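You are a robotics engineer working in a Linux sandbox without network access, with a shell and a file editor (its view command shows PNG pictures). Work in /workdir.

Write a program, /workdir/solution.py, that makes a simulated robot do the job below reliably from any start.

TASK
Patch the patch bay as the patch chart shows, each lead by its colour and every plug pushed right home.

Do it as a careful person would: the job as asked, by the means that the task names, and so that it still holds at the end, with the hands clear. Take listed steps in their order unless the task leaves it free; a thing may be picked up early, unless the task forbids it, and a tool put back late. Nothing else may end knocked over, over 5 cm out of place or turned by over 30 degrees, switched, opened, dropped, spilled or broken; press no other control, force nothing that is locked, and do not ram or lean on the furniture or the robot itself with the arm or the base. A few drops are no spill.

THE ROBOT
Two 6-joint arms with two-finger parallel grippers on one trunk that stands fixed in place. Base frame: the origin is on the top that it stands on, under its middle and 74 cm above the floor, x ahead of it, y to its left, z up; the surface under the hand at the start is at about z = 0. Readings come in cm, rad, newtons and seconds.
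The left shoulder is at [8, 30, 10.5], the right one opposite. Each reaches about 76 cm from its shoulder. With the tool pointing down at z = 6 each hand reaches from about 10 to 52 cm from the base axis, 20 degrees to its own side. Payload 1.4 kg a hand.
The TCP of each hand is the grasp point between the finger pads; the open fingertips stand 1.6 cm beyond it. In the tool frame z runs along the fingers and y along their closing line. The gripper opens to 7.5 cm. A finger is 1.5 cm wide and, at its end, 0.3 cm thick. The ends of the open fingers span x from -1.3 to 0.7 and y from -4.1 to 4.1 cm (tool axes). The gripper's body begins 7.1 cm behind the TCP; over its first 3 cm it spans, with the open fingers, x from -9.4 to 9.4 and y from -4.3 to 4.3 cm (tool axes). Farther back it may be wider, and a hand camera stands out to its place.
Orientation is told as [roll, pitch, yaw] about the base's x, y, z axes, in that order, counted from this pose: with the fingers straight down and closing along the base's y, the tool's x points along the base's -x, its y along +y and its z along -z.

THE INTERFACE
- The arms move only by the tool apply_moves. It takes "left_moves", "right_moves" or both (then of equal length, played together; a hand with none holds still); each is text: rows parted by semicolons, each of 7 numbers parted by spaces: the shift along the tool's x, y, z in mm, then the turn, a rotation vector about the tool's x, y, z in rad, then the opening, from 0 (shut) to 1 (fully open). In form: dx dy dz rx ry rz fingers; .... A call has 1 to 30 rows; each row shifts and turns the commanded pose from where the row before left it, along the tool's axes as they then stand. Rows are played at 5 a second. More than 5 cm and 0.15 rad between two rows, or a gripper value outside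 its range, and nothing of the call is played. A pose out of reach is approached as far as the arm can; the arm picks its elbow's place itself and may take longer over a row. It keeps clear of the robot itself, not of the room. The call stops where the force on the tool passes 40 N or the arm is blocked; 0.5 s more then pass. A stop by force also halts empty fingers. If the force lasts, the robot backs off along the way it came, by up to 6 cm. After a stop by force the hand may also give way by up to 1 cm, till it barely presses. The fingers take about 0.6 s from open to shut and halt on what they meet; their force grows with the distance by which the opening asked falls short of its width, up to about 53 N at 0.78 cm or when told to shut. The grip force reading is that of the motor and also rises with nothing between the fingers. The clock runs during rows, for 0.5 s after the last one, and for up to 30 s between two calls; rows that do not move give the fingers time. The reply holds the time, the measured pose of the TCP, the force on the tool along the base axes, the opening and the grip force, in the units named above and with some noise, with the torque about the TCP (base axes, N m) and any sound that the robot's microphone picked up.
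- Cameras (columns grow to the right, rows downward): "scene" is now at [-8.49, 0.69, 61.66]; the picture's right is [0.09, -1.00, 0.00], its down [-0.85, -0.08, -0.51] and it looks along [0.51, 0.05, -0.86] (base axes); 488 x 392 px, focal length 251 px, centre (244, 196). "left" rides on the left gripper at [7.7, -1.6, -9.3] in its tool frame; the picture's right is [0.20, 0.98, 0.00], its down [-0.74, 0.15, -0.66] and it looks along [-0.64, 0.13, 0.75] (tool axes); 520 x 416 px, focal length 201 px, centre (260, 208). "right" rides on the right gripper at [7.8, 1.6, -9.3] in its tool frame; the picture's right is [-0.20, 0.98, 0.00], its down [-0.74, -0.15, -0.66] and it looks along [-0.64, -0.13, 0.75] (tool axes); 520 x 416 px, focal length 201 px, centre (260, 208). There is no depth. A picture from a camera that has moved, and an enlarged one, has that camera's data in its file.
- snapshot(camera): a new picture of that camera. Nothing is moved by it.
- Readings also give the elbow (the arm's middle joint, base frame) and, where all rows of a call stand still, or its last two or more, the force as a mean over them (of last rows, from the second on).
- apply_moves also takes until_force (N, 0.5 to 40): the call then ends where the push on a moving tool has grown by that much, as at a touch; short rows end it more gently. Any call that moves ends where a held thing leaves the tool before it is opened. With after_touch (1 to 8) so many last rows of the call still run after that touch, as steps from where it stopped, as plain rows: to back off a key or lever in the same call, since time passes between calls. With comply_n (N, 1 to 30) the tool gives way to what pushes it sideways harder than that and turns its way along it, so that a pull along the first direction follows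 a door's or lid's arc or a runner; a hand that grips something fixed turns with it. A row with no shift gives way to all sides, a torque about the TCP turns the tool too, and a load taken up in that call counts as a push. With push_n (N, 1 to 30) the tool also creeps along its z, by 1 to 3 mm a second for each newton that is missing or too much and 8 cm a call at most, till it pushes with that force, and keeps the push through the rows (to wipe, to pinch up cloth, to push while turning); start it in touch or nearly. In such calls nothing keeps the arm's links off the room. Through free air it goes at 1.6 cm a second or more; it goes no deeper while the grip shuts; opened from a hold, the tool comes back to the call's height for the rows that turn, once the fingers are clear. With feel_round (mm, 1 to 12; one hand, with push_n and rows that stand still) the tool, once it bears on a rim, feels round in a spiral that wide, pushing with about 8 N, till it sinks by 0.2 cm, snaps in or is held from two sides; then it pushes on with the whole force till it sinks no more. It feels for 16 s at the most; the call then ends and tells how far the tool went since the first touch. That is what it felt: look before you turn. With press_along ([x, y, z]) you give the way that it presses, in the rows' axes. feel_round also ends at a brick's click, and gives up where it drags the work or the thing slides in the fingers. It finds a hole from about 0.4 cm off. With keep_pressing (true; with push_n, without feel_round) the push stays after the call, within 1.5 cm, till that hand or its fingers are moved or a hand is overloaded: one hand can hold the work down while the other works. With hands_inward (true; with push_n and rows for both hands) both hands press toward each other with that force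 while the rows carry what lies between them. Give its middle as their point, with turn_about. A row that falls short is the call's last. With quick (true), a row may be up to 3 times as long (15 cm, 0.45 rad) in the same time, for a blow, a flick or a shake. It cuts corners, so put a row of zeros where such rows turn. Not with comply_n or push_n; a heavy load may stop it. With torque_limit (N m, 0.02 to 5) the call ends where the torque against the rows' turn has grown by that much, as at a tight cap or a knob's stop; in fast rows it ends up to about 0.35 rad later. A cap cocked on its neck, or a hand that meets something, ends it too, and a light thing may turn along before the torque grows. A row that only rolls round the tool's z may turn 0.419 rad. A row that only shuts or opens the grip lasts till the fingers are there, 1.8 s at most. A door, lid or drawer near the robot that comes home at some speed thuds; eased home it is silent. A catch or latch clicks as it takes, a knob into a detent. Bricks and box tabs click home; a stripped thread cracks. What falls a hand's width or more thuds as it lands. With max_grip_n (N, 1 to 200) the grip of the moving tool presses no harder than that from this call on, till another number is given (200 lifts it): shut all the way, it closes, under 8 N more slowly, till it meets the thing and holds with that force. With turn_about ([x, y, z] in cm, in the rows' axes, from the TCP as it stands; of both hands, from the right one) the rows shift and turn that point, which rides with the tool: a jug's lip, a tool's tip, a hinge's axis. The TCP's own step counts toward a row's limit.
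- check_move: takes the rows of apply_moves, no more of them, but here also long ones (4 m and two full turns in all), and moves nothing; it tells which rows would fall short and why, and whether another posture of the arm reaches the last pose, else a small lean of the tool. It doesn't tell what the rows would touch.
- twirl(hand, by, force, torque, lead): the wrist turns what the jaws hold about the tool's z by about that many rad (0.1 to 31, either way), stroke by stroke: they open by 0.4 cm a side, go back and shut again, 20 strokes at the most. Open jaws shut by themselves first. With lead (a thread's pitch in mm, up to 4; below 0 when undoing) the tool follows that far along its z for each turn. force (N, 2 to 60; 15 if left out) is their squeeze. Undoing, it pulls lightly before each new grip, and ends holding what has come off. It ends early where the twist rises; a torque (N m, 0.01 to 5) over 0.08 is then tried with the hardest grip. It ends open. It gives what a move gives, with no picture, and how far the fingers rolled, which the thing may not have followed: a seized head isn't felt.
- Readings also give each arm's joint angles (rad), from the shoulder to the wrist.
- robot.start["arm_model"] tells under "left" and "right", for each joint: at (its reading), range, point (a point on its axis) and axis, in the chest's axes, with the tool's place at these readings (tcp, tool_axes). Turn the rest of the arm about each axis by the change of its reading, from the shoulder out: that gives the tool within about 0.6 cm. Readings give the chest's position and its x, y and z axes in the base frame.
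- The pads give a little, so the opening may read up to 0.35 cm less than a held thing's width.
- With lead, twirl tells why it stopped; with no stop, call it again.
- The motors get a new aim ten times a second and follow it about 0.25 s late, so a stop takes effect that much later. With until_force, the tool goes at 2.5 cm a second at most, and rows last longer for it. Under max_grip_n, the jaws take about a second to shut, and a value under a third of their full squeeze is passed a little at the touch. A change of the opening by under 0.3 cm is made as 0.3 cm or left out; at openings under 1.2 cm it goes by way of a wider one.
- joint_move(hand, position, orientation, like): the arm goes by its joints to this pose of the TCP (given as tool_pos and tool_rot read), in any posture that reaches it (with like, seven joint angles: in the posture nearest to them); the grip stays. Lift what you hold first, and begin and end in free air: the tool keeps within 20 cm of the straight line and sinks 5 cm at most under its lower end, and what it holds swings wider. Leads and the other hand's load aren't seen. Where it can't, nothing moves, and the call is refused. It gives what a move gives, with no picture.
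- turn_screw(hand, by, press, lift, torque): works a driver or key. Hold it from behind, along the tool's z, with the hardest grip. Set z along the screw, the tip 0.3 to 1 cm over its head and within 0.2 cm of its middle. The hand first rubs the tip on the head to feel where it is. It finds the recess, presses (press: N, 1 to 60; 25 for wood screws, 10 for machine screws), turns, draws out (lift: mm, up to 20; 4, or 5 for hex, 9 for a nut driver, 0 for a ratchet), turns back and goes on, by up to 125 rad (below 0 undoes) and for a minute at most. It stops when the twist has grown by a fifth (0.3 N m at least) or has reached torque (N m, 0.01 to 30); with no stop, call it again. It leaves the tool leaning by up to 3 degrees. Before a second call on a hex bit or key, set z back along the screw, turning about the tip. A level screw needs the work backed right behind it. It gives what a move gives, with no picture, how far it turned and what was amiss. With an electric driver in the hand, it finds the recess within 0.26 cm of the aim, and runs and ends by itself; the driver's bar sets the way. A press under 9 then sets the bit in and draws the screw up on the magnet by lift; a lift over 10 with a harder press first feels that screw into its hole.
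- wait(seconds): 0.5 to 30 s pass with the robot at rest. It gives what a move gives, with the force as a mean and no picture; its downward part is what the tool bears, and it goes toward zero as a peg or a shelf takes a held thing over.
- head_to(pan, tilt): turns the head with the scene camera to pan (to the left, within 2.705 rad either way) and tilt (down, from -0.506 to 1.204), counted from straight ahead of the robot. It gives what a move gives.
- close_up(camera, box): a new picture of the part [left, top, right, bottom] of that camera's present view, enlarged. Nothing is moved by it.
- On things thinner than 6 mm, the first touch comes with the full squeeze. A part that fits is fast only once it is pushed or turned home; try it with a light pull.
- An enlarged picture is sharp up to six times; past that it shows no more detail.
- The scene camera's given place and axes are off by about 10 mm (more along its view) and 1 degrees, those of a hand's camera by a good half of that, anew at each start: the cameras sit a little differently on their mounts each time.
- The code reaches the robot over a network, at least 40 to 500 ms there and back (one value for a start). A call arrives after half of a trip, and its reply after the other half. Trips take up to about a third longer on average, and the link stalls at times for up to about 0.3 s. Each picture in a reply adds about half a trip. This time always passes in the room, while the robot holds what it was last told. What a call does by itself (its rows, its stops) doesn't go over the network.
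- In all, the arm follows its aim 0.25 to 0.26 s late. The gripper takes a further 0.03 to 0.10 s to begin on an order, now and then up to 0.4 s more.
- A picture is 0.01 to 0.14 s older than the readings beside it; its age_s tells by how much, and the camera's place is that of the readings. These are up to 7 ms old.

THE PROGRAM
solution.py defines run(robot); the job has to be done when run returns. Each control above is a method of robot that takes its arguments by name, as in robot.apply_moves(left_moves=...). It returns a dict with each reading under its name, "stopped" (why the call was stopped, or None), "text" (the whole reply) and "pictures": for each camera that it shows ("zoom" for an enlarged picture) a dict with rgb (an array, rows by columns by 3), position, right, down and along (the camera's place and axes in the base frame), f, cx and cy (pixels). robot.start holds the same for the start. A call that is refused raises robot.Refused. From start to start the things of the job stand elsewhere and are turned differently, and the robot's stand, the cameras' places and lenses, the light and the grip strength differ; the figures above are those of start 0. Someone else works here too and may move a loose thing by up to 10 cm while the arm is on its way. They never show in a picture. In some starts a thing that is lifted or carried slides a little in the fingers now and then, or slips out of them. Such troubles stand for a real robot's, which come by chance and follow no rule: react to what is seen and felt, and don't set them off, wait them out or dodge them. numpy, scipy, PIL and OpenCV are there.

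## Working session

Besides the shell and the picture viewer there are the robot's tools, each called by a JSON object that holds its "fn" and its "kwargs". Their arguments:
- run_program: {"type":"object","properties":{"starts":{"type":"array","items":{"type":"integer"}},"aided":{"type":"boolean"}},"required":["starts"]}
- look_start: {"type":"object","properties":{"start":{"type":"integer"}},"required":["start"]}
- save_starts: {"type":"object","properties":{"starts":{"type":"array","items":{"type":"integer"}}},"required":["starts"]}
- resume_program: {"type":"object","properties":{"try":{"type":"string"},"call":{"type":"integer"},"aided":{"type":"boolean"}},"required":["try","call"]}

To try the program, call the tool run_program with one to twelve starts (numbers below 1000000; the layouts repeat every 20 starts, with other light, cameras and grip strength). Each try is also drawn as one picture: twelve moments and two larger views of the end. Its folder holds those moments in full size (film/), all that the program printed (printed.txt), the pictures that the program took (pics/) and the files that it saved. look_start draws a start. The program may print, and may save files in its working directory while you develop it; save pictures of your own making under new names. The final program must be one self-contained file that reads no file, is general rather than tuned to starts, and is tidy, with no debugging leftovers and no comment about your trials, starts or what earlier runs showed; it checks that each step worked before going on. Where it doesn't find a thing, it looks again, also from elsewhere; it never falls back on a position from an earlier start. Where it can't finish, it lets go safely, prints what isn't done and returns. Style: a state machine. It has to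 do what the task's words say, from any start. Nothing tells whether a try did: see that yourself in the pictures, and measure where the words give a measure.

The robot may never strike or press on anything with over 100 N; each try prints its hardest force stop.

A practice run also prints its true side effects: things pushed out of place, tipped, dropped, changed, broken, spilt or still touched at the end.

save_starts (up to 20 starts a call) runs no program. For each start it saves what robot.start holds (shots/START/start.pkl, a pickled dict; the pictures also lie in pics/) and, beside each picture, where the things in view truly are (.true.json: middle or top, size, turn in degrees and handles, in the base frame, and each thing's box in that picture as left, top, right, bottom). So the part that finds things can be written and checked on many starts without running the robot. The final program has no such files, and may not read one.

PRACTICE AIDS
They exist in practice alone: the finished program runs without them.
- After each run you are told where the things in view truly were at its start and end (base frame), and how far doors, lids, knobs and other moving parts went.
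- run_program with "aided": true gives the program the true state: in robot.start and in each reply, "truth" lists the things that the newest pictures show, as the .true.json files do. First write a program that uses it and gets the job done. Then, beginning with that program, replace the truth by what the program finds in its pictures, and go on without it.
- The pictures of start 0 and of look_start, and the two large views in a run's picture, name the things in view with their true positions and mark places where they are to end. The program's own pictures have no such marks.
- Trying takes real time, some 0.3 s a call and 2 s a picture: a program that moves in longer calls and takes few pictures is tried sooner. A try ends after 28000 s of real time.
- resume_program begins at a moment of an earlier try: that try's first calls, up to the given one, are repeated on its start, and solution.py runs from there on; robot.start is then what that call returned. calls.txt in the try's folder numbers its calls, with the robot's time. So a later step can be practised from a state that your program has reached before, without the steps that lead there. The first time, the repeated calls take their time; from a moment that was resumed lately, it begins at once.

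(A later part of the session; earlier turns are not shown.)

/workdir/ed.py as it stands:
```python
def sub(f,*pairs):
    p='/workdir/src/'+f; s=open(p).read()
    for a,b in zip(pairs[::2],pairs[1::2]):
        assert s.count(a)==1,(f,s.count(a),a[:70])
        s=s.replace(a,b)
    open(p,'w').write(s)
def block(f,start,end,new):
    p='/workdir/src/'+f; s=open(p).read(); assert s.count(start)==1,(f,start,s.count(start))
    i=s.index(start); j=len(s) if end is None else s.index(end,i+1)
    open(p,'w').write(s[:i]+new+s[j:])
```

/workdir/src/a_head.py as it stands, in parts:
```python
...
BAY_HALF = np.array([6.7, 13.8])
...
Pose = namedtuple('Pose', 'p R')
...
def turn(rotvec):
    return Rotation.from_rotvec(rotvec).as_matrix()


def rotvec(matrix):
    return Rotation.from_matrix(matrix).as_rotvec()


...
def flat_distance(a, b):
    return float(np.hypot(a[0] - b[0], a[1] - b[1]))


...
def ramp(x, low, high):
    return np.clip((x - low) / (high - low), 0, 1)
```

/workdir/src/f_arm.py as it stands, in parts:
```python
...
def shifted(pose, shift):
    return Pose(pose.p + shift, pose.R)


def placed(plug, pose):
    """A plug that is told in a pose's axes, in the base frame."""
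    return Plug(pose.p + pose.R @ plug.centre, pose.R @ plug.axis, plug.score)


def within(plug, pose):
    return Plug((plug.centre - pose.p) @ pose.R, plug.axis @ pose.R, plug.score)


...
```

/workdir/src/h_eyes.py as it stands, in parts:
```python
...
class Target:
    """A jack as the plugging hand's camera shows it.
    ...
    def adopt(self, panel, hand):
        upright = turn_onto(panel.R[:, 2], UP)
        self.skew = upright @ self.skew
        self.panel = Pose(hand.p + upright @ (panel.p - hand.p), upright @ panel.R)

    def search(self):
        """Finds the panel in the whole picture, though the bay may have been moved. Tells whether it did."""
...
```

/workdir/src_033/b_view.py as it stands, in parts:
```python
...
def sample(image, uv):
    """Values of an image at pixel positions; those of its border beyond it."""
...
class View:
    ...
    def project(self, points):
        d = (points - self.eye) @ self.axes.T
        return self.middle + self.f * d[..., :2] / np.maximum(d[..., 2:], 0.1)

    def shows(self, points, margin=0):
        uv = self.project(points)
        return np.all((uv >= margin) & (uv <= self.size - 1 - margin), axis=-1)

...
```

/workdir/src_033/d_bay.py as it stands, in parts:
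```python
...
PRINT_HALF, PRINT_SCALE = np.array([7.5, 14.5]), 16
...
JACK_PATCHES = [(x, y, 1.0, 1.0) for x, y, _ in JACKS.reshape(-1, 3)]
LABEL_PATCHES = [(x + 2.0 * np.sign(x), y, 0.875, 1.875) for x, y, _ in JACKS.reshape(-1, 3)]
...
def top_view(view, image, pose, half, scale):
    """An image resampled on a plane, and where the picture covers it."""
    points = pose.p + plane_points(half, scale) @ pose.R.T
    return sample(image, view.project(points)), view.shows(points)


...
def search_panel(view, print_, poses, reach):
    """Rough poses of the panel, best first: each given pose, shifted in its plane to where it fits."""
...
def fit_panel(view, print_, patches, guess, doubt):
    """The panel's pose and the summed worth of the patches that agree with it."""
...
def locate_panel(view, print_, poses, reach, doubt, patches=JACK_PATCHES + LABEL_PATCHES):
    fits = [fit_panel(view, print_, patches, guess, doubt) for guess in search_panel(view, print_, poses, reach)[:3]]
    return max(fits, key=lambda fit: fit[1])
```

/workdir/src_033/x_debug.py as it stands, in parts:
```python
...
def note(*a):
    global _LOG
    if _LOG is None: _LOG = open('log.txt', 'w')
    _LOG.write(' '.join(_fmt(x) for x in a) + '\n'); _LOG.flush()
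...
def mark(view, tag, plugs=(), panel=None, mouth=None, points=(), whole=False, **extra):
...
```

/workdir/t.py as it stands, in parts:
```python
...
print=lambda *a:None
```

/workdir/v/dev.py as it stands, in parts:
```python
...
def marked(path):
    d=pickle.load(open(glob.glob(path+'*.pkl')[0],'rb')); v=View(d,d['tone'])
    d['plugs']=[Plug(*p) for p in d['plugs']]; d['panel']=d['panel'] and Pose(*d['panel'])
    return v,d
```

View /workdir/v/a.png

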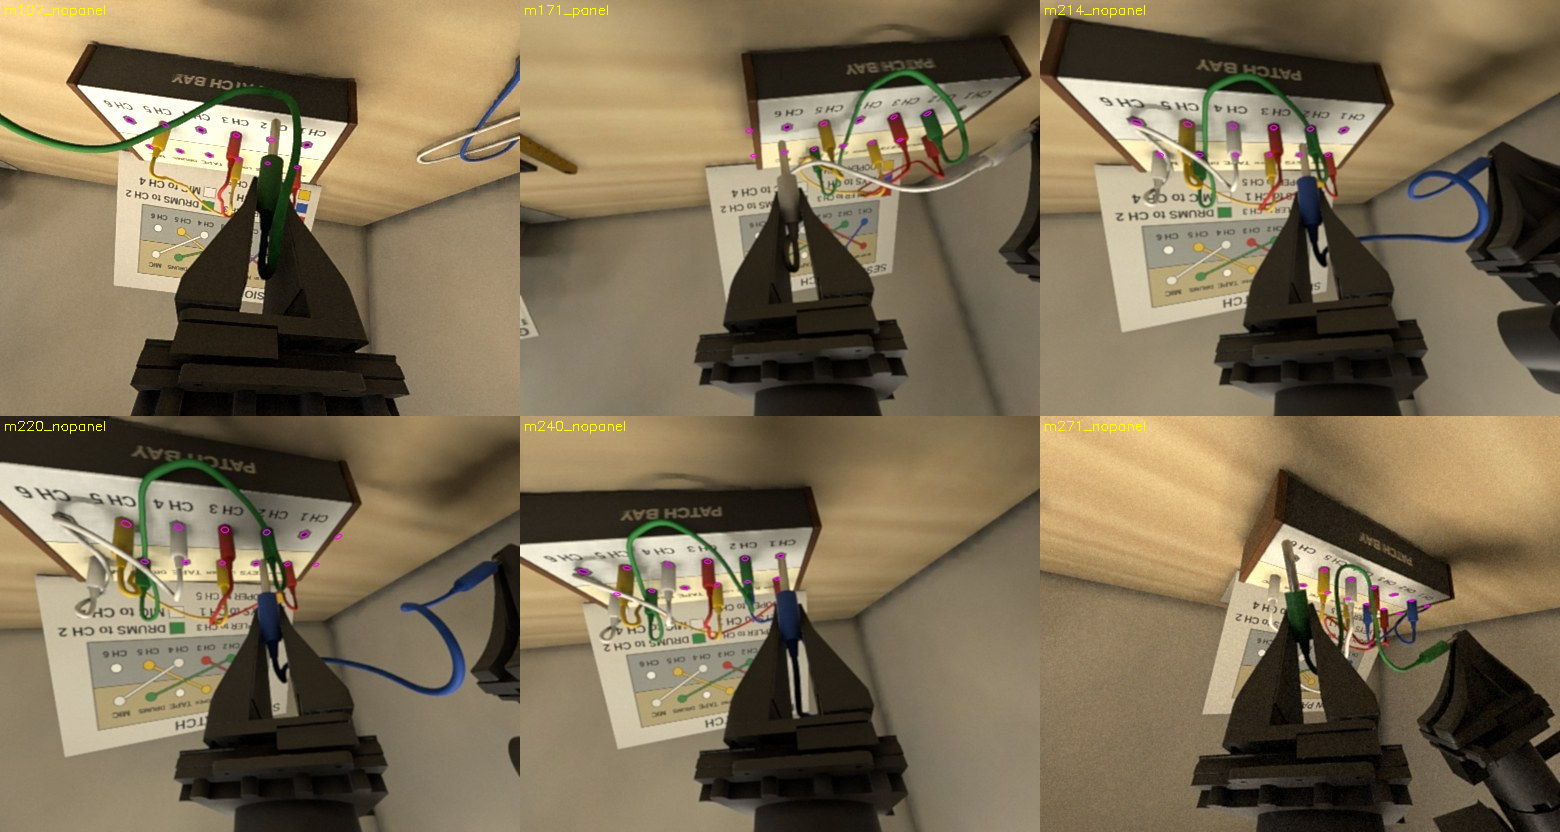

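```bash
cd /workdir && cat > /tmp/e1.py <<'EOF'
from ed import *
block('d_bay.py','def locate_panel(',None,'''def locate_panel(view, print_, poses, reach, doubt, patches=JACK_PATCHES + LABEL_PATCHES):
    fits = [fit_panel(view, print_, patches, guess, doubt) for guess in search_panel(view, print_, poses, reach)[:3]]
    return max(fits, key=lambda fit: fit[1])


def ends_seen(view, panel):
    """At how many of its two ends the light plate is seen to meet its dark cheek. A fit that is a jack off has none."""
    lines = np.array([[[(x, side * (BAY_HALF[1] - inward), 0) for x in range(-6, 7)] for inward in (1.6, 0.45)] for side in (1, -1)])
    points = panel.p + lines @ panel.R.T
    plate, cheek = np.moveaxis(sample(view.grey, view.project(points)), 1, 0)
    contrasts = (plate - cheek) * view.shows(points).all(axis=1)
    return ramp(np.percentile(contrasts, 60, axis=1), 0.3, 0.8).sum()


''')
EOF
PYTHONPATH=. python /tmp/e1.py
cat > v/t38.py <<'EOF'
exec(open('/workdir/v/dev.py').read())
import re
for d in sys.argv[1:]:
    v,x=marked(sorted(glob.glob('runs/%s/m*_bay.pkl'%d))[0][:-8]); print_=top_view(v,v.grey,x['panel'],PRINT_HALF,PRINT_SCALE)[0]
    L=open('runs/%s/log.txt'%d).read().split('\n')
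    for i,l in enumerate(L):
        if l.startswith('  pic') and l.endswith('panel'):
            n=int(l.split()[1]); v,x=marked('runs/%s/m%03d'%(d,n)); P=x['panel']; w=[float(x) for x in re.findall(r'-?\d+\.\d*',L[i-1])]
            fits=[fit_panel(v,print_,JACK_PATCHES+LABEL_PATCHES,shifted(P,y*P.R[:,1]),(1,0.03)) for y in (0,-4,4)]
            print(d,n,l.split()[2][:2],'shift',w[2:5],' | '.join('%.1f e%.1f'%(w,ends_seen(v,p)) for p,w in fits))
EOF
python v/t38.py 038_start72 038_start64 038_start70 038_start75
```

```text
038_start72 19 pa shift [1.31, 1.14, -0.24] 20.2 e2.0 | 13.5 e0.0 | 13.0 e0.8
038_start72 33 pa shift [-0.35, 0.09, -0.04] 17.8 e2.0 | 12.2 e0.0 | 12.8 e0.0
038_start72 56 pa shift [1.29, -0.74, -0.7] 13.6 e2.0 | 9.5 e0.0 | 9.9 e0.0
038_start72 78 pa shift [-0.1, -0.56, -0.17] 13.4 e1.0 | 8.6 e0.0 | 11.2 e0.0
038_start72 107 no shift [1.58, 1.46, -0.18] 8.3 e2.0 | 7.3 e1.0 | 6.1 e0.0
038_start72 109 no shift [1.64, 1.63, -0.05] 8.5 e2.0 | 6.7 e0.0 | 6.5 e0.0
038_start72 111 pa shift [1.57, 1.49, -0.25] 8.5 e2.0 | 6.0 e1.0 | 6.6 e0.0
038_start72 128 pa shift [-0.77, -0.56, -0.23] 10.3 e1.0 | 8.4 e0.0 | 5.9 e0.0
038_start72 169 no shift [0.12, -0.7, -1.35] 5.7 e1.0 | 5.6 e0.0 | 3.9 e0.0
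038_start72 171 pa shift [0.85, -4.52, -1.27] 5.9 e0.0 | 4.0 e0.0 | 4.1 e1.9
038_start72 173 pa shift [-0.77, 3.87, 0.09] 6.8 e1.0 | 6.0 e0.0 | 3.9 e0.0
038_start72 187 pa shift [0.27, -0.41, -1.01] 6.4 e2.0 | 4.7 e0.0 | 4.7 e0.0
038_start72 212 no shift [1.31, -0.79, -0.37] 5.5 e2.0 | 3.6 e0.0 | 4.5 e0.0
038_start72 214 no shift [1.28, -0.7, -0.39] 5.1 e2.0 | 3.5 e0.0 | 5.0 e0.0
038_start72 216 no shift [1.54, -0.94, -0.12] 5.3 e1.0 | 4.1 e0.0 | 5.8 e0.0
038_start72 218 no shift [1.26, -0.59, -0.54] 3.7 e2.0 | 3.5 e0.0 | 4.3 e0.0
038_start72 220 no shift [0.95, 3.11, -0.57] 4.3 e0.0 | 3.9 e2.0 | 3.7 e0.0
038_start72 222 no shift [1.28, -0.66, -0.45] 3.7 e2.0 | 2.3 e0.0 | 3.7 e0.0
038_start72 224 no shift [1.54, -0.9, -0.16] 5.2 e1.0 | 3.9 e0.0 | 4.9 e0.0
038_start72 226 no shift [1.23, -0.62, -0.52] 4.5 e2.0 | 2.9 e0.0 | 3.7 e0.0
038_start72 228 pa shift [1.45, -0.77, -0.38] 6.4 e2.0 | 4.1 e0.0 | 5.4 e0.0
038_start72 240 no shift [-0.14, -0.51, -0.08] 6.2 e2.0 | 3.8 e0.0 | 5.8 e0.0
038_start72 242 no shift [-0.22, -0.28, -0.28] 4.3 e1.9 | 4.9 e0.0 | 4.0 e0.0
038_start72 244 no shift [0.01, -0.43, -0.02] 5.6 e1.0 | 3.6 e0.0 | 5.4 e0.0
038_start72 246 no shift [-0.07, -0.39, 0.11] 3.5 e1.8 | 3.5 e1.0 | 3.4 e0.0
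038_start72 248 no shift [-0.17, -0.23, -0.22] 5.2 e1.0 | 4.8 e0.0 | 5.7 e0.0
038_start72 250 no shift [-0.48, -0.02, -0.45] 4.3 e1.0 | 2.9 e0.0 | 4.1 e0.1
038_start72 252 no shift [-1.16, 7.65, -0.46] 3.9 e0.0 | 3.8 e0.0 | 2.3 e0.0
038_start72 254 pa shift [-0.56, 0.02, -0.63] 5.4 e2.0 | 4.2 e0.0 | 4.5 e0.0
038_start64 28 pa shift [0.59, 2.48, -1.13] 19.3 e2.0 | 13.2 e0.0 | 12.8 e0.6
038_start64 42 pa shift [-0.05, 1.08, -0.47] 18.4 e2.0 | 13.5 e0.0 | 13.6 e0.0
038_start64 66 pa shift [-0.81, 1.85, 0.21] 13.0 e2.0 | 9.4 e0.0 | 9.2 e0.0
038_start64 78 pa shift [0.35, 0.33, -0.08] 13.1 e2.0 | 11.0 e0.8 | 10.3 e0.0
038_start64 105 pa shift [-0.59, 1.53, 0.21] 13.2 e2.0 | 10.3 e0.0 | 9.5 e0.0
038_start64 134 pa shift [-0.19, 0.93, -0.25] 11.2 e2.0 | 8.7 e0.0 | 8.6 e0.0
038_start64 176 pa shift [-0.97, 1.2, 0.92] 11.0 e2.0 | 9.3 e0.0 | 7.3 e0.0
038_start64 191 pa shift [0.01, 1.13, 0.61] 10.7 e2.0 | 8.5 e0.0 | 8.1 e0.0
038_start64 225 pa shift [-0.77, 1.19, 0.81] 8.0 e2.0 | 6.5 e0.0 | 5.4 e0.0
038_start64 257 no shift [0.15, 0.75, 0.69] 6.0 e2.0 | 5.2 e0.0 | 3.6 e0.0
038_start64 259 no shift [-0.09, 0.96, 0.94] 4.1 e1.1 | 3.4 e0.0 | 2.0 e0.0
038_start64 261 no shift [0.34, 0.39, 0.67] 6.3 e1.8 | 6.1 e0.0 | 3.1 e0.0
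038_start64 263 no shift [-0.11, 0.99, 0.99] 3.4 e1.9 | 3.4 e0.0 | 4.0 e0.0
038_start64 265 no shift [0.11, 0.69, 0.83] 5.1 e2.0 | 4.8 e0.0 | 1.9 e0.0
038_start64 267 no shift [-0.07, 0.88, 1.08] 4.4 e1.3 | 4.3 e0.0 | 2.6 e0.0
038_start64 269 no shift [0.36, 0.35, 0.73] 5.9 e2.0 | 5.7 e0.0 | 3.3 e0.0
038_start64 271 no shift [-0.55, 5.05, 1.09] 3.4 e0.0 | 4.6 e1.5 | 2.7 e0.0
038_start64 273 no shift [0.1, 0.64, 0.66] 6.4 e2.0 | 6.2 e0.0 | 3.7 e0.0
038_start64 275 no shift [-0.12, 0.91, 0.76] 6.1 e2.0 | 5.8 e0.0 | 3.6 e0.1
038_start64 277 pa shift [0.42, 0.37, 0.71] 7.2 e1.4 | 5.8 e0.0 | 5.2 e0.0
038_start70 19 pa shift [0.86, 0.36, -0.19] 20.9 e2.0 | 13.6 e0.0 | 14.2 e0.0
038_start70 31 pa shift [-0.2, 0.24, -0.04] 15.9 e2.0 | 11.8 e0.0 | 11.2 e0.0
038_start70 60 pa shift [0.34, 0.44, -0.09] 12.2 e2.0 | 7.1 e0.0 | 8.5 e0.0
038_start70 72 pa shift [0.12, 0.12, 0.2] 8.6 e1.0 | 5.0 e0.0 | 7.5 e0.0
038_start70 101 pa shift [0.99, 0.53, -0.25] 6.1 e2.0 | 4.7 e0.0 | 4.9 e0.0
038_start70 122 pa shift [-0.42, -0.22, -0.05] 10.1 e1.0 | 8.7 e0.0 | 7.9 e0.0
038_start70 154 no shift [0.82, 0.27, 0.19] 7.4 e1.0 | 5.5 e0.0 | 6.7 e0.0
038_start70 156 pa shift [0.57, 0.43, 0.17] 9.6 e2.0 | 8.2 e0.0 | 7.6 e0.0
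038_start70 160 pa shift [0.12, -0.1, 0.01] 9.2 e1.0 | 6.7 e0.0 | 7.0 e0.0
038_start75 62 pa shift [0.19, 0.01, 0.55] 20.4 e2.0 | 14.5 e0.0 | 15.1 e0.0
038_start75 75 pa shift [0.19, 0.42, 0.86] 14.5 e2.0 | 10.9 e0.0 | 10.7 e0.0
038_start75 96 pa shift [0.14, 0.32, 0.79] 12.0 e2.0 | 7.7 e0.0 | 7.7 e0.0
038_start75 114 no shift [0.09, 0.17, 0.78] 6.6 e1.0 | 5.8 e0.0 | 4.9 e0.0
038_start75 116 pa shift [0.13, 0.2, 0.9] 7.8 e2.0 | 5.3 e0.0 | 5.6 e0.0
```

```bash
cd /workdir && cat > /tmp/e1.py <<'EOF'
from ed import *
block('h_eyes.py','    def search(self):','    def look(self, held=None):','''    def search(self):
        """Finds the panel in the whole picture, though the bay may have been moved. Tells whether it did."""
        def merit(fit):
            return fit[1] + 2.5 * ends_seen(view, fit[0]) + (flat_distance(fit[0].p, self.panel.p) < 2.8)

        hand, patches = self.hand, JACK_PATCHES + LABEL_PATCHES
        view = self.arm.look().placed(hand)
        found = [fit_panel(view, self.print_, patches, self.panel, (1, 0.05))]
        for reach, yaws in ((3, (-4, 0, 4)), (13, range(-20, 21, 5))):
            turns = [turn(np.radians(angles)) for angles in itertools.product((-4, 0, 4), (-4, 0, 4), yaws)]
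            poses = [Pose(hand.p + Q @ (self.panel.p - hand.p), Q @ self.panel.R) for Q in turns]
            found.append(locate_panel(view, self.print_, poses, reach, (1.0, 0.06)))
            best = max(found, key=lambda fit: fit[1])[0]
            found += [fit_panel(view, self.print_, patches, shifted(best, y * best.R[:, 1]), (1, 0.03)) for y in (-8, -4, 4, 8)]
            found.sort(key=merit, reverse=True)
            panel, worth = found[0]
            rival = max([merit(fit) for fit in found if flat_distance(fit[0].p, panel.p) > 2], default=0)
            note('search', reach, round(worth, 1), round(merit(found[0]), 1), round(rival, 1), panel.p - self.panel.p, np.degrees(rotvec(panel.R @ self.panel.R.T)))  #DBG
            if worth > 3.2 and merit(found[0]) > max(rival + 1.5, 7.5):
                mark(view, 'panel', panel=panel)  #DBG
                self.adopt(panel, hand)
                return True
        mark(view, 'nopanel', panel=panel)  #DBG
        return False

''')
EOF
PYTHONPATH=. python /tmp/e1.py
cat > v/t39.py <<'EOF'
exec(open('/workdir/v/dev.py').read())
import re
OUT=[]; mark=lambda *a,**k:None; note=lambda *a:OUT.append(a)
class A:
    def look(s): return s.v.within(s.pose)
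class Rm: pass
for d in sys.argv[1:]:
    v,x=marked(sorted(glob.glob('runs/%s/m*_bay.pkl'%d))[0][:-8]); print_=top_view(v,v.grey,x['panel'],PRINT_HALF,PRINT_SCALE)[0]
    L=open('runs/%s/log.txt'%d).read().split('\n')
    for i,l in enumerate(L):
        if l.startswith('  pic') and l.endswith('panel'):
            n=int(l.split()[1]); v,x=marked('runs/%s/m%03d'%(d,n)); P=x['panel']; w=[float(x) for x in re.findall(r'-?\d+\.\d*',L[i-1])]
            if w[0]>9: continue
            a=A(); a.v=v; a.pose=Pose(v.eye+9*v.axes[2],np.eye(3)); r=Rm(); r.bay=Pose(P.p-w[2:5],turn(-np.radians(w[5:8]))@P.R)
            t=Target(a,r,print_,(0,0)); ok=t.search()
            print(d,n,l.split()[2][:2],'old',w[2:5],ok,*OUT[-1][1:6])
EOF
python v/t39.py 038_start72 038_start64 038_start70 038_start75; grep -h -E "^(draw|drawn) " runs/03[78]*/log.txt | cut -c1-150 | head -70
```

```text
038_start72 107 no old [1.58, 1.46, -0.18] True 3 8.3 14.3 10.5 [ 1.58  1.46 -0.18]
038_start72 109 no old [1.64, 1.63, -0.05] True 3 8.5 14.5 10.4 [ 1.64  1.63 -0.05]
038_start72 111 pa old [1.57, 1.49, -0.25] True 3 8.5 14.5 8.5 [ 1.57  1.49 -0.25]
038_start72 169 no old [0.12, -0.7, -1.35] True 3 5.7 9.2 5.6 [ 0.12 -0.7  -1.35]
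038_start72 171 pa old [0.85, -4.52, -1.27] True 3 5.2 11.2 5.9 [ 0.29 -0.58 -1.4 ]
038_start72 173 pa old [-0.77, 3.87, 0.09] True 3 6.8 9.3 7.0 [-0.77  3.87  0.09]
038_start72 187 pa old [0.27, -0.41, -1.01] True 3 6.4 12.4 4.7 [ 0.28 -0.41 -1.01]
038_start72 212 no old [1.31, -0.79, -0.37] True 3 5.5 11.5 5.5 [ 1.31 -0.79 -0.37]
038_start72 214 no old [1.28, -0.7, -0.39] True 3 5.1 11.1 5.0 [ 1.28 -0.7  -0.38]
038_start72 216 no old [1.54, -0.94, -0.12] True 3 5.3 8.8 5.8 [ 1.56 -0.93 -0.14]
038_start72 218 no old [1.26, -0.59, -0.54] True 3 4.6 10.6 4.3 [ 1.26 -0.59 -0.55]
038_start72 220 no old [0.95, 3.11, -0.57] True 3 3.9 9.9 4.3 [ 1.45 -0.88 -0.33]
038_start72 222 no old [1.28, -0.66, -0.45] True 3 3.7 9.7 3.7 [ 1.28 -0.66 -0.45]
038_start72 224 no old [1.54, -0.9, -0.16] True 3 5.2 8.7 5.0 [ 1.54 -0.9  -0.16]
038_start72 226 no old [1.23, -0.62, -0.52] True 3 4.5 10.5 3.7 [ 1.23 -0.62 -0.51]
038_start72 228 pa old [1.45, -0.77, -0.38] True 3 6.4 12.4 5.4 [ 1.45 -0.77 -0.39]
038_start72 240 no old [-0.14, -0.51, -0.08] True 3 6.2 12.2 5.8 [-0.14 -0.51 -0.08]
038_start72 242 no old [-0.22, -0.28, -0.28] True 3 4.8 10.8 4.9 [-0.21 -0.27 -0.25]
038_start72 244 no old [0.01, -0.43, -0.02] True 3 5.6 9.1 5.4 [ 0.02 -0.43 -0.02]
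038_start72 246 no old [-0.07, -0.39, 0.11] True 3 4.1 10.0 6.0 [-0.05 -0.39  0.08]
038_start72 248 no old [-0.17, -0.23, -0.22] True 3 5.8 9.3 5.7 [-0.17 -0.23 -0.22]
038_start72 250 no old [-0.48, -0.02, -0.45] True 3 4.3 7.8 4.2 [-0.48 -0.02 -0.45]
038_start72 252 no old [-1.16, 7.65, -0.46] True 13 4.0 7.5 4.6 [-0.03 -0.26 -0.11]
038_start72 254 pa old [-0.56, 0.02, -0.63] True 3 5.4 11.4 5.9 [-0.56  0.02 -0.63]
038_start64 225 pa old [-0.77, 1.19, 0.81] True 3 8.0 14.0 6.5 [-0.77  1.18  0.81]
038_start64 257 no old [0.15, 0.75, 0.69] True 3 6.0 11.8 5.2 [0.16 0.76 0.68]
038_start64 259 no old [-0.09, 0.96, 0.94] True 3 4.1 8.0 3.4 [-0.1   0.95  0.94]
038_start64 261 no old [0.34, 0.39, 0.67] True 3 6.3 11.8 6.1 [0.34 0.39 0.68]
038_start64 263 no old [-0.11, 0.99, 0.99] True 3 3.4 9.3 4.0 [-0.11  0.98  0.99]
038_start64 265 no old [0.11, 0.69, 0.83] True 3 5.1 11.1 4.8 [0.1  0.68 0.83]
038_start64 267 no old [-0.07, 0.88, 1.08] True 3 5.0 9.2 4.3 [-0.07  0.88  1.09]
038_start64 269 no old [0.36, 0.35, 0.73] True 3 5.9 11.9 5.7 [0.36 0.35 0.73]
038_start64 271 no old [-0.55, 5.05, 1.09] True 3 4.6 9.7 4.6 [-0.21  1.12  1.  ]
038_start64 273 no old [0.1, 0.64, 0.66] True 3 6.4 12.4 6.2 [0.1  0.64 0.66]
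038_start64 275 no old [-0.12, 0.91, 0.76] True 3 6.1 12.1 5.8 [-0.12  0.91  0.76]
038_start64 277 pa old [0.42, 0.37, 0.71] True 3 7.2 11.7 5.8 [0.42 0.36 0.72]
038_start70 72 pa old [0.12, 0.12, 0.2] True 3 8.6 12.1 7.5 [0.12 0.12 0.2 ]
038_start70 101 pa old [0.99, 0.53, -0.25] True 3 6.1 12.1 4.9 [ 0.99  0.53 -0.25]
038_start70 154 no old [0.82, 0.27, 0.19] True 3 7.4 10.9 6.7 [0.82 0.27 0.19]
038_start70 160 pa old [0.12, -0.1, 0.01] True 3 9.2 12.7 7.0 [ 0.12 -0.1   0.01]
038_start75 114 no old [0.09, 0.17, 0.78] True 3 6.6 10.1 5.8 [0.09 0.17 0.78]
038_start75 116 pa old [0.13, 0.2, 0.9] True 3 7.8 13.8 6.0 [0.13 0.2  0.9 ]
draw [19.86 -6.62 33.6 ] -70 [20.   21.35  7.74] -90 [ 0.   -0.71 -0.71] likely [21.5  3.   0.7]
drawn [-1.48 -2.57  0.  ] -15
draw [15.83 18.52 33.52] 70 [15.73 -9.23  7.74] 40 [ 0.54  0.45 -0.71] likely [17.5  9.   0.7]
drawn [ 5.64  0.91 -0.  ] 22
draw [16.61  2.66 33.6 ] 70 [ 24.   -24.35   7.74] 90 [ 0.    0.71 -0.71] likely [20.84 -6.61  0.7 ]
drawn [-10.42   6.21   0.  ] 22
draw [21.11 11.66 33.6 ] 70 [ 13.66 -15.09   7.74] 15 [ 0.68  0.18 -0.71] likely [20.16  2.39  0.7 ]
drawn [ 3.96  4.29 -0.  ] -15
draw [19.07 14.57 33.52] 70 [ 11.86 -12.11   7.81] 40 [ 0.38  0.32 -0.87] likely [18.16  5.39  0.7 ]
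drawn [-1.7  12.52  0.  ] 15
draw [12.72 -8.64 33.6 ] -85 [20.   18.35  7.74] -90 [ 0.   -0.71 -0.71] likely [16.84  0.61  0.7 ]
drawn [-0.76 -0.68  0.  ] -15
draw [13.83 18.52 33.52] 70 [13.73 -9.23  7.74] 40 [ 0.54  0.45 -0.71] likely [15.5  9.   0.7]
drawn [ 4.95 -7.06  0.  ] -30
draw [13.96 15.5  33.52] 85 [ 13.66 -12.09   7.74] 15 [ 0.68  0.18 -0.71] likely [15.5  6.   0.7]
drawn [ 6.02 -8.36 -0.  ] -30
draw [12.72  8.64 33.6 ] 85 [ 20.   -18.35   7.74] 90 [ 0.    0.71 -0.71] likely [16.84 -0.61  0.7 ]
drawn [ 3.85 -4.21  0.  ] -30
draw [12.72 -8.64 33.6 ] -85 [20.   18.35  7.74] -90 [ 0.   -0.71 -0.71] likely [16.84  0.61  0.7 ]
drawn [-3.32 -5.66 -0.  ] -7
draw [13.83 18.52 33.52] 70 [13.73 -9.23  7.74] 40 [ 0.54  0.45 -0.71] likely [15.5  9.   0.7]
drawn [-11.44  -3.01   0.  ] 38
draw [13.96 15.5  33.52] 85 [ 13.66 -12.09   7.74] 15 [ 0.68  0.18 -0.71] likely [15.5  6.   0.7]
drawn [-8.03 -1.9   0.  ] 22
draw [12.72  8.64 33.6 ] 85 [ 20.   -18.35   7.74] 90 [ 0.    0.71 -0.71] likely [16.84 -0.61  0.7 ]
drawn [-9.55 -2.13 -0.  ] 15
draw [13.83 18.52 33.52] 70 [13.73 -9.23  7.74] 40 [ 0.54  0.45 -0.71] likely [15.5  9.   0.7]
drawn [-6.53 -0.33  0.  ] 8
draw [15.83 18.52 33.52] 70 [15.73 -9.23  7.74] 40 [ 0.54  0.45 -0.71] likely [17.5  9.   0.7]
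drawn [ -3.77 -10.     0.  ] -135
draw [13.96 15.5  33.52] 85 [ 13.66 -12.09   7.74] 15 [ 0.68  0.18 -0.71] likely [15.5  6.   0.7]
drawn [-3.6 -9.7  0. ] -135
draw [ 19.07 -17.57  33.52] -70 [11.86  9.11  7.81] -40 [ 0.38 -0.32 -0.87] likely [18.16 -8.39  0.7 ]
drawn [ 6.8  -4.85  0.  ] 22
draw [12.72  8.64 33.6 ] 85 [ 20.   -18.35   7.74] 90 [ 0.    0.71 -0.71] likely [16.84 -0.61  0.7 ]
drawn [-4.48  6.17  0.  ] 0
draw [ 19.07 -17.57  33.52] -70 [11.86  9.11  7.81] -40 [ 0.38 -0.32 -0.87] likely [18.16 -8.39  0.7 ]
drawn [-10.41   8.38   0.  ] 8
draw [ 19.07 -17.57  33.52] -70 [11.86  9.11  7.81] -40 [ 0.38 -0.32 -0.87] likely [18.16 -8.39  0.7 ]
drawn [-8.38  6.7   0.  ] 15
draw [14.61 -5.66 33.6 ] -70 [22.   21.35  7.74] -90 [ 0.   -0.71 -0.71] likely [18.84  3.61  0.7 ]
drawn [-5.55  2.92 -0.  ] 0
draw [12.72  8.64 33.6 ] 85 [ 20.   -18.35   7.74] 90 [ 0.    0.71 -0.71] likely [16.84 -0.61  0.7 ]
drawn [-3.32  3.8   0.  ] 52
draw [13.83 18.52 33.52] 70 [13.73 -9.23  7.74] 40 [ 0.54  0.45 -0.71] likely [15.5  9.   0.7]
drawn [-5.16  7.14  0.  ] -165
draw [14.61  2.66 33.6 ] 70 [ 22.   -24.35   7.74] 90 [ 0.    0.71 -0.71] likely [18.84 -6.61  0.7 ]
drawn [-5.09  1.26  0.  ] 15
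draw [14.61  2.66 33.6 ] 70 [ 22.   -24.35   7.74] 90 [ 0.    0.71 -0.71] likely [18.84 -6.61  0.7 ]
drawn [0.37 6.43 0.  ] -23
draw [12.72 -8.64 33.6 ] -85 [20.   18.35  7.74] -90 [ 0.   -0.71 -0.71] likely [16.84  0.61  0.7 ]
drawn [-9.33 -3.46  0.  ] -60
draw [49.51  7.62 33.52] -55 [30.01 26.99  7.83] -40 [ 0.2  -0.17 -0.97] likely [44.23 14.27  0.7 ]
drawn [0. 0. 0.] 0
draw [12.72 -8.64 33.6 ] -85 [20.   18.35  7.74] -90 [ 0.   -0.71 -0.71] likely [16.84  0.61  0.7 ]
drawn [-9.75 -3.45  0.  ] -60
draw [49.51  7.62 33.52] -55 [30.01 26.99  7.83] -40 [ 0.2  -0.17 -0.97] likely [44.23 14.27  0.7 ]
drawn [0. 0. 0.] 0
draw [12.72 -8.64 33.6 ] -85 [20.   18.35  7.74] -90 [ 0.   -0.71 -0.71] likely [16.84  0.61  0.7 ]
drawn [0. 0. 0.] 0
draw [15.86 12.62 33.6 ] 70 [ 15.66 -15.09   7.74] 15 [ 0.68  0.18 -0.71] likely [17.5  3.   0.7]
drawn [-2.25 -5.34 -0.  ] 60
draw [15.83 18.52 33.52] 70 [15.73 -9.23  7.74] 40 [ 0.54  0.45 -0.71] likely [17.5  9.   0.7]
drawn [-4.98 -1.96 -0.  ] -8
draw [12.72 -8.64 33.6 ] -85 [20.   18.35  7.74] -90 [ 0.   -0.71 -0.71] likely [16.84  0.61  0.7 ]
drawn [ 6.33 -7.25  0.  ] 15
```

```bash
cd /workdir && python sm.py 038 | cut -c1-420; grep -n -E "===== TAKE" runs/038_start64/log.txt | head -20
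```

```text
## 038_start64
 t15 #6 yellow FR(0.34) SH
 t61 #11 yellow OF TA <gap 1.65> DR
 t152 #25 yellow AI02#30 EN... PR 14:2.06 18s:3.02 OK 2.80 OF TA AI14#44 EN.... PR 14:2.02 18s:3.02 OK 2.83
 t263 #53 red OF TA DR
 t331 #63 red AI12#68 EN... PR 14:1.96 18s:3.09 OK 2.52 OF TA AI00#80 EN... PR 14:1.99 18s:3.04 OK 2.42
 t440 #88 blue OF TA !!#98 TAKE a move was cut short: stopped in row 13 (left hand): the arm was blocked; the commanded <recover park a move was cut short: stopped in row 2 (left hand)> DR
 t530 #102 blue AI01#107 EN................. PR 14:1.92 18s:3.09 OK 2.48 OF TA AI10#136 EN.... PR 14:1.98 18s:3.06 OK 2.55
 t683 #145 white OF TA !!#158 TAKE the right hand doesn't get round the white plug OF TA DR
 t827 #173 white AI05#178 EN.... PR 14:1.96 18s:3.06 OK 2.67 OF TA !!#189 TAKE a move was cut short: stopped in row 7 (left hand): the arm was blocked (forearm on som <recover back_off a move was cut short: stopped in row 4 (left hand)> AI13#193 EN... PR 14:2.00 18s:2.42 OK 2.32
 t952 #201 green SH
 t978 #206 green OF TA DR
 t1056 #222 green AI04#227 EN....................... !!#255 ENTER the green plug doesn't find its jack AI !!#263 AIM the hand's camera doesn't find the panel AI !!#271 AIM the hand's camera doesn't find the panel AI04#279 EN................. PR 14:1.95 REG !!#302 REGRIP the right hand hasn't got the green plug: its fingers are 0.0 cm apart
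 seated 8
## 038_start70
 t14 #6 yellow OF TA DR
 t82 #16 yellow AI02#21 EN... PR 14:2.08 18s:3.02 OK 2.66 OF TA AI14#33 EN... PR 14:2.01 18s:3.10 OK 2.72
 t178 #41 red OF TA DR
 t241 #51 red !!#50 APPROACH the red plug lies where the left hand cannot take it DR
 t266 #54 red !!#53 APPROACH the red plug lies where the left hand cannot take it DR
 t292 #57 red AI12#62 EN... PR 14:1.95 18s:3.09 OK 2.69 OF TA AI00#74 EN....... PR 14:2.22 18s:3.08 OK 2.34
 t404 #87 green OF TA DR
 t466 #98 green AI11#103 EN......... PR 14:2.00 18s:3.02 OK 2.64 OF TA AI04#124 EN.... PR 14:1.99 18s:3.00 OK 2.56
 t583 #133 blue OF TA DR
 t649 #142 blue !!#141 APPROACH the blue plug lies where the left hand cannot take it DR
 t673 #145 blue !!#144 APPROACH the blue plug lies where the left hand cannot take it DR
 t698 #148 blue !!#147 APPROACH the blue plug lies where the left hand cannot take it DR
 t723 #151 blue AI01#158 EN.. !!#161 ENTER the blue plug has left the fingers OF TA DR
 t814 #169 blue !!#168 APPROACH the blue plug lies where the left hand cannot take it DR
 t839 #172 blue !!#171 APPROACH the blue plug lies where the left hand cannot take it
 seated 6
## 038_start72
 t14 #6 yellow OF TA DR
 t84 #16 yellow AI02#21 EN.... PR 14:2.05 18s:3.02 OK 2.67 OF TA AI14#35 EN... PR 14:2.05 18s:3.02 OK 2.69
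 t185 #43 red OF TA DR
 t249 #53 red AI12#58 EN........... PR 14:2.05 18s:3.00 OK 2.70 OF TA AI00#80 EN... PR 14:2.03 18s:3.03 OK 3.17
 t368 #88 green OF TA DR
 t433 #98 green !!#97 APPROACH the green plug lies where the right hand cannot take it DR
 t458 #101 green !!#100 APPROACH the green plug lies where the right hand cannot take it DR
 t482 #104 green AI11#113 EN... PR 14:2.05 18s:3.00 OK 2.78 OF TA AI04#130 EN.... PR 14:2.02 18:2.98 22:3.01 REG PR 14:2.75 18:2.33 22s:3.02 OK 2.53
 t634 #146 white OF TA DR
 t704 #157 white !!#159 PICK the white plug isn't under the hand DR
 t752 #163 white !!#162 APPROACH the white plug lies where the left hand cannot take it DR
 t776 #166 white AI05#175 EN.... PR 14:2.07 18s:4.00 OK 4.19 OF TA AI13#189 EN... PR 14:2.08 18s:2.55 OK 2.30
 t888 #197 blue OF TA DR
 t979 #209 blue AI !!#218 AIM the hand's camera doesn't find the panel AI !!#226 AIM the hand's camera doesn't find the panel AI01#230 EN... PR 14:2.00 18s:3.00 OK 2.61 OF TA AI !!#246 AIM the hand's camera doesn't find the panel AI10#256 EN... PR 14:2.08 18s:3.11 OK 2.75
 seated 10
## 038_start75
 t14 #6 green FR(0.22) SH
 t60 #11 green OF TA DR
 t160 #30 green !!#29 APPROACH the green plug lies where the right hand cannot take it DR
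 t187 #33 green !!#34 APPROACH the green plug lies where the right hand cannot take it DR
 t233 #38 green !!#37 APPROACH the green plug lies where the right hand cannot take it DR
 t259 #41 green !!#42 APPROACH the green plug lies where the right hand cannot take it DR
 t304 #46 green !!#47 APPROACH the green plug lies where the right hand cannot take it
 t348 #51 green OF TA !!#55 TAKE a move was cut short: stopped in row 13 (left hand): the arm was blocked; the commanded <recover back_off a move was cut short: stopped in row 4 (left hand)> DR
 t424 #59 green AI04#64 EN... PR 14:1.98 18s:3.01 OK 2.54 OF TA AI11#77 EN... PR 14:2.02 18s:3.00 OK 2.51
 t532 #85 red OF TA !!#89 TAKE a move was cut short: stopped in row 10 (left hand): the arm was blocked (forearm on so <recover back_off a move was cut short: stopped in row 4 (left hand)> DR
 t608 #93 red AI12#98 EN....... PR 14:1.79 18s:3.07 OK 2.61 OF TA AI00#118 EN... PR 14:2.03 18s:3.01 OK 2.38
 t742 #126 yellow OF TA DR
 t807 #136 yellow !!#135 APPROACH the yellow plug lies where the right hand cannot take it
 seated 4
70:===== TAKE yellow None 89.00
186:===== TAKE yellow (0 2) 204.50
283:===== TAKE red (1 4) 289.90
378:===== TAKE red (1 2) 383.60
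467:===== TAKE blue (0 0) 468.60
650:===== TAKE blue (0 1) 629.00
743:===== TAKE white (1 0) 710.80
802:===== TAKE white (1 0) 763.20
928:===== TAKE white (0 5) 881.70
1067:===== TAKE green (1 3) 1005.30
```

```bash
cd /workdir && sed -n 70,110p runs/038_start64/log.txt | cut -c1-200; echo ...; sed -n 743,830p runs/038_start64/log.txt | cut -c1-200
```

```text
===== TAKE yellow None 89.00
  mv 94.4 l [21.45 19.42 15.47] lag [-0.37 -0.09 -0.03] F [ 2 -2  2] gap 5.98
sight (0.83 0.87 0.60 0.87) [ 1.13 -0.09 -2.91] [-0.17 -0.34 -0.93]
  pic 13 offer
offer [-1.75  0.97  6.11] [ 0.44 -0.19  0.88]
  mv 97.2 l [22.67 16.46 12.79] lag [ 0.37 -0.27  0.18] F [0 2 2] gap 3.50
sight (0.84 0.83 0.85 0.83) [ 0.28 -0.37  0.37] [-0.16 -0.32 -0.94]
  pic 14 offer
offer [-2.11  0.22  2.03] [0.46 0.01 0.89]
  mv 99.6 l [22.83 14.07 13.1 ] lag [ 0.79 -0.26  0.31] F [-3  2 -2] gap 3.48
sight (0.91 0.92 0.93 0.92) [0.06 0.49 0.12] [-0.16 -0.29 -0.94]
  pic 15 offer
offer [0.03 0.43 0.09] [0.49 0.03 0.87]
  mv 101.5 l [23.07 14.47 13.41] lag [0.39 0.11 0.59] F [-2 -2 -3] gap 3.50
sight (0.94 0.94 0.94 0.94) [0.07 0.14 0.09] [-0.15 -0.29 -0.95]
  pic 16 offer
offer [0.05 0.28 0.45] [0.49 0.01 0.87]
  mv 108.5 l [22.83 14.31 13.66] lag [0.53 0.25 0.25] F [-4  0 -2] gap 1.65
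NOTE gap 1.65
  mv 110.1 l [23.15 14.38 13.73] lag [0.21 0.18 0.18] F [-1 -1 -1] gap 3.45
  mv 111.8 l [21.51 19.4  15.3 ] lag [-0.52  0.18 -0.01] F [ 1 -1  0] gap 3.45
  mv 113.8 l [19.98 19.13 16.15] lag [-0.    0.08 -0.32] F [1 2 2] gap 5.94
sight (0.85 0.59 0.74 0.85) [ 1.4  -0.18 -3.28] [-0.13 -0.34 -0.93]
  pic 17 offer
offer [-1.75  1.7   6.75] [ 0.47 -0.14  0.87]
  mv 116.6 l [22.44 16.35 12.75] lag [-0.1  -0.15 -0.29] F [-2  1  0] gap 3.45
sight (0.86 0.76 0.72 0.67) [ 0.37 -0.23  0.47] [-0.14 -0.34 -0.93]
  pic 18 offer
offer [-2.19  0.18  1.85] [ 0.46 -0.02  0.89]
  mv 119.0 l [23.63 14.2  13.24] lag [ 0.4  -0.23  0.27] F [-2  4 -2] gap 3.45
sight (0.91 0.88 0.91 0.64) [-0.09  0.29  0.2 ] [-0.15 -0.31 -0.94]
  pic 19 offer
offer [ 0.04 -0.09  0.24] [0.49 0.01 0.87]
  mv 121.0 l [23.53 14.37 13.73] lag [0.08 0.07 0.47] F [-1 -2 -3] gap 3.45
sight (0.85 0.90 0.89 0.62) [ 0.02  0.11 -0.11] [-0.13 -0.34 -0.93]
  pic 20 offer
offer [0.36 0.15 0.71] [ 0.47 -0.    0.88]
  mv 123.1 l [23.57 14.44 13.7 ] lag [ 0.07 -0.04  0.47] F [-2 -1  0] gap 1.28
  mv 124.4 r [21.67 12.19 11.94] lag [ 0.21  0.15 -0.01] F [ 0 -1 -1] gap 2.51
  mv 126.2 r [21.37  5.42 13.09] lag [ 0.19 -0.58 -0.35] F [1 3 1] gap 2.51
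  mv 132.2 r [ 25.76 -30.2   32.03] lag [ 0.11  0.21 -0.01] F [0 3 2] gap 2.51
...
===== TAKE white (1 0) 710.80
  mv 716.1 r [17.82 -1.08 14.97] lag [-0.07  0.51  0.  ] F [-1  0  2] gap 6.05 hardest press of base, trunk or arm so far: 37 N stops so far: 3
sight (0.79 0.46 0.45 0.50) [-2.35  0.42  2.54] [ 0.1   0.21 -0.97]
  pic 148 offer
offer [-6.03  2.38  1.67] [ 0.52 -0.05  0.85]
  mv 719.1 r [16.26  1.61 17.63] lag [0.13 0.92 0.68] F [ 1 -2  0] gap 3.54 hardest press of base, trunk or arm so far: 37 N stops so far: 3
sight (0.84 0.86 0.85 0.76) [-0.1   0.21  0.04] [ 0.13  0.31 -0.94]
  pic 149 offer
offer [-2.88  0.22  2.07] [0.4  0.02 0.92]
  mv 721.6 r [16.86  3.52 17.82] lag [0.19 1.62 0.94] F [-2 -8 -4] gap 3.52 hardest press of base, trunk or arm so far: 37 N stops so far: 3
sight (0.80 0.77 0.48 0.80) [ 0.24  0.11 -0.1 ] [ 0.13  0.31 -0.94]
  pic 150 offer
offer [-1.35  0.04  1.03] [0.39 0.01 0.92]
  mv 723.6 r [16.98  3.69 17.86] lag [0.33 1.55 0.79] F [-2 -9 -4] gap 3.52 hardest press of base, trunk or arm so far: 37 N stops so far: 3
sight (0.80 0.49 0.79 0.79) [0.12 0.02 0.12] [ 0.12  0.29 -0.95]
  pic 151 offer
offer [-1.29 -0.01  0.88] [0.41 0.01 0.91]
  mv 725.8 r [17.1   3.76 17.93] lag [0.39 1.48 0.84] F [-2 -6 -1] gap 3.52 hardest press of base, trunk or arm so far: 37 N stops so far: 3
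sight (0.73 0.46 0.81 0.81) [0.11 0.04 0.07] [ 0.13  0.3  -0.94]
  pic 152 offer
offer [-1.27 -0.01  0.86] [0.4  0.   0.92]
  mv 727.9 r [17.08  3.89 17.98] lag [0.43 1.42 0.86] F [ -2 -13  -3] gap 3.52 hardest press of base, trunk or arm so far: 37 N stops so far: 3
  mv 729.6 r [18.41  3.82 18.56] lag [-0.45 -4.61 -2.82] F [0 6 2] gap 3.54 hardest press of base, trunk or arm so far: 37 N stops so far: 3
  mv 731.6 r [16.74  0.21 16.34] lag [-0.14 -0.28  0.07] F [ 1 -2 -2] gap 5.94 hardest press of base, trunk or arm so far: 37 N stops so far: 3
sight (0.77 0.77 0.33 0.50) [-2.05  0.96  2.41] [ 0.13  0.24 -0.96]
  pic 153 offer
offer [-4.57  2.32  2.13] [ 0.49 -0.06  0.87]
  mv 734.1 r [16.01  2.38 17.7 ] lag [0.02 0.98 0.91] F [ 1 -5 -3] gap 3.54 hardest press of base, trunk or arm so far: 37 N stops so far: 3
sight (0.82 0.82 0.83 0.85) [-0.01 -0.02 -0.17] [ 0.13  0.23 -0.96]
  pic 154 offer
offer [-2.69  0.43  1.86] [0.44 0.02 0.9 ]
  mv 736.6 r [16.63  3.03 17.58] lag [0.76 2.44 1.17] F [ -4 -11  -3] gap 3.52 hardest press of base, trunk or arm so far: 37 N stops so far: 3
sight (0.80 0.81 0.85 0.81) [ 0.33  0.11 -0.3 ] [ 0.14  0.27 -0.95]
  pic 155 offer
offer [-2.19  0.32  1.51] [0.36 0.04 0.93]
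  mv 738.9 r [16.84  3.28 17.31] lag [0.78 2.13 0.71] F [ -5 -12   0] gap 3.52 hardest press of base, trunk or arm so far: 37 N stops so far: 3
sight (0.80 0.80 0.82 0.79) [ 0.32  0.29 -0.26] [ 0.13  0.27 -0.95]
  pic 156 offer
offer [-2.27  0.25  1.55] [0.36 0.03 0.93]
  mv 741.1 r [17.08  3.57 17.05] lag [0.83 1.97 0.39] F [ -5 -18   1] gap 3.52 hardest press of base, trunk or arm so far: 37 N stops so far: 3
sight (0.83 0.80 0.83 0.64) [ 0.32  0.28 -0.22] [ 0.12  0.28 -0.95]
  pic 157 offer
offer [-2.32  0.19  1.54] [0.35 0.03 0.93]
  mv 743.5 r [17.52  3.86 16.8 ] lag [0.74 2.   0.52] F [ -7 -19   2] gap 3.50 hardest press of base, trunk or arm so far: 37 N stops so far: 3
  mv 745.0 r [17.53  4.72 16.47] lag [-0.95 -4.91 -0.24] F [-3 -5  1] gap 3.52 hardest press of base, trunk or arm so far: 37 N stops so far: 3
  mv 747.4 r [20.26  3.36 17.83] lag [-0.15 -3.65 -2.08] F [-4  0 -3] gap 6.05 hardest press of base, trunk or arm so far: 37 N stops so far: 3
sight (0.54 0.59 0.52 0.38) [-1.67  0.27  2.05] [ 0.02  0.46 -0.89]
  pic 158 offer
  mv 750.1 r [20.49 -0.45 14.97] lag [-0.08  0.15  0.03] F [-3 -1 -2] gap 6.03 hardest press of base, trunk or arm so far: 37 N stops so far: 3
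SETBACK TAKE the right hand doesn't get round the white plug
===== RECOVER white (1 0) 750.10
  mv 751.0 r [20.5  -0.54 14.92] lag [-0.01  0.09  0.05] F [1 3 2] gap 6.03 hardest press of base, trunk or arm so far: 37 N stops so far: 3
  mv 752.4 r [20.54 -0.56 14.91] lag [-0.05  0.11  0.06] F [0 0 0] gap 2.53 hardest press of base, trunk or arm so far: 37 N stops so far: 3
  mv 753.9 r [20.25 -4.61 18.34] lag [-0.14  0.05  0.34] F [-2  1 -2] gap 2.53 hardest press of base, trunk or arm so far: 37 N stops so far: 3
  mv 759.6 r [ 25.69 -30.01  32.03] lag [ 0.18  0.02 -0.01] F [ 0 -1  2] gap 2.53 hardest press of base, trunk or arm so far: 37 N stops so far: 3
  mv 760.5 l [20.27  6.23 11.97] lag [-0.12  0.01  0.04] F [ 0  1 -1] gap 0.51 hardest press of base, trunk or arm so far: 37 N stops so far: 3
===== OFFER white (1 0) 760.50
meeting [ 20. -12.  12.] 85
  mv 763.2 l [ 19.98 -11.95  11.85] lag [ 0.09 -0.44  0.14] F [-1  4 -1] gap 0.51 hardest press of base, trunk or arm so far: 37 N stops so far: 3
===== TAKE white (1 0) 763.20
  mv 768.6 r [ 19.25 -19.28  15.69] lag [-0.2   0.2  -0.17] F [2 0 2] gap 6.03 hardest press of base, trunk or arm so far: 37 N stops so far: 3
sight (0.78 0.83 0.83 0.52) [-2.07 -0.06  2.45] [ 0.11  0.22 -0.97]
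  pic 159 offer
offer [-5.22  1.89  2.19] [ 0.53 -0.1   0.84]
  mv 771.4 r [ 17.42 -16.55  18.59] lag [0.33 0.15 0.28] F [ 0 -3 -1] gap 3.52 hardest press of base, trunk or arm so far: 37 N stops so far: 3
sight (0.76 0.48 0.76 0.83) [-0.02  0.52  0.31] [ 0.1   0.27 -0.96]
  pic 160 offer
offer [-1.94 -0.09  2.57] [0.5  0.03 0.87]
  mv 773.7 r [ 17.71 -14.51  18.31] lag [0.36 0.99 0.7 ] F [ 0 -7 -2] gap 3.52 hardest press of base, trunk or arm so far: 37 N stops so far: 3
sight (0.82 0.79 0.82 0.42) [ 0.05  0.34 -0.47] [ 0.08  0.27 -0.96]
  pic 161 offer
offer [-0.68  0.    1.44] [0.45 0.03 0.89]
  mv 775.8 r [ 17.71 -14.36  17.89] lag [0.04 1.18 0.02] F [-2 -6  3] gap 3.52 hardest press of base, trunk or arm so far: 37 N stops so far: 3
sight (0.76 0.80 0.41 0.80) [ 0.07  0.36 -0.46] [ 0.05  0.27 -0.96]
  pic 162 offer
offer [-0.83 -0.06  1.61] [0.45 0.03 0.89]
  mv 777.9 r [ 17.59 -14.12  17.28] lag [0.26 1.28 0.17] F [  1 -10   4] gap 3.52 hardest press of base, trunk or arm so far: 37 N stops so far: 3
sight (0.80 0.80 0.43 0.68) [ 0.02  0.45 -0.6 ] [ 0.01  0.22 -0.98]
  pic 163 offer
offer [-1.01 -0.18  1.75] [0.5  0.03 0.87]
  mv 780.0 r [ 17.63 -13.76  16.52] lag [0.26 1.35 0.33] F [  0 -15   3] gap 3.52 hardest press of base, trunk or arm so far: 37 N stops so far: 3
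  mv 781.7 r [ 19.95 -14.95  17.34] lag [-0.38 -4.15 -1.61] F [-4  4 -2] gap 3.54 hardest press of base, trunk or arm so far: 37 N stops so far: 3
  mv 783.7 r [ 19.52 -18.71  15.23] lag [-0.68  0.02 -0.09] F [ 2 -1  3] gap 6.05 hardest press of base, trunk or arm so far: 37 N stops so far: 3
sight (0.53 0.50 0.48 0.52) [ 1.73 -1.85 -1.99] [-0.18  0.29 -0.94]
  pic 164 offer
  mv 785.7 r [ 19.22 -18.77  14.87] lag [-0.41  0.35  0.55] F [-1  0 -3] gap 6.05 hardest press of base, trunk or arm so far: 37 N stops so far: 3
  mv 788.5 r [ 21.68 -19.07  15.09] lag [-0.22  0.16  0.41] F [-3  2 -2] gap 6.05 hardest press of base, trunk or arm so far: 37 N stops so far: 3
sight (0.90 0.90 0.51 0.90) [-1.86 -0.12  2.19] [ 0.1   0.29 -0.95]
```

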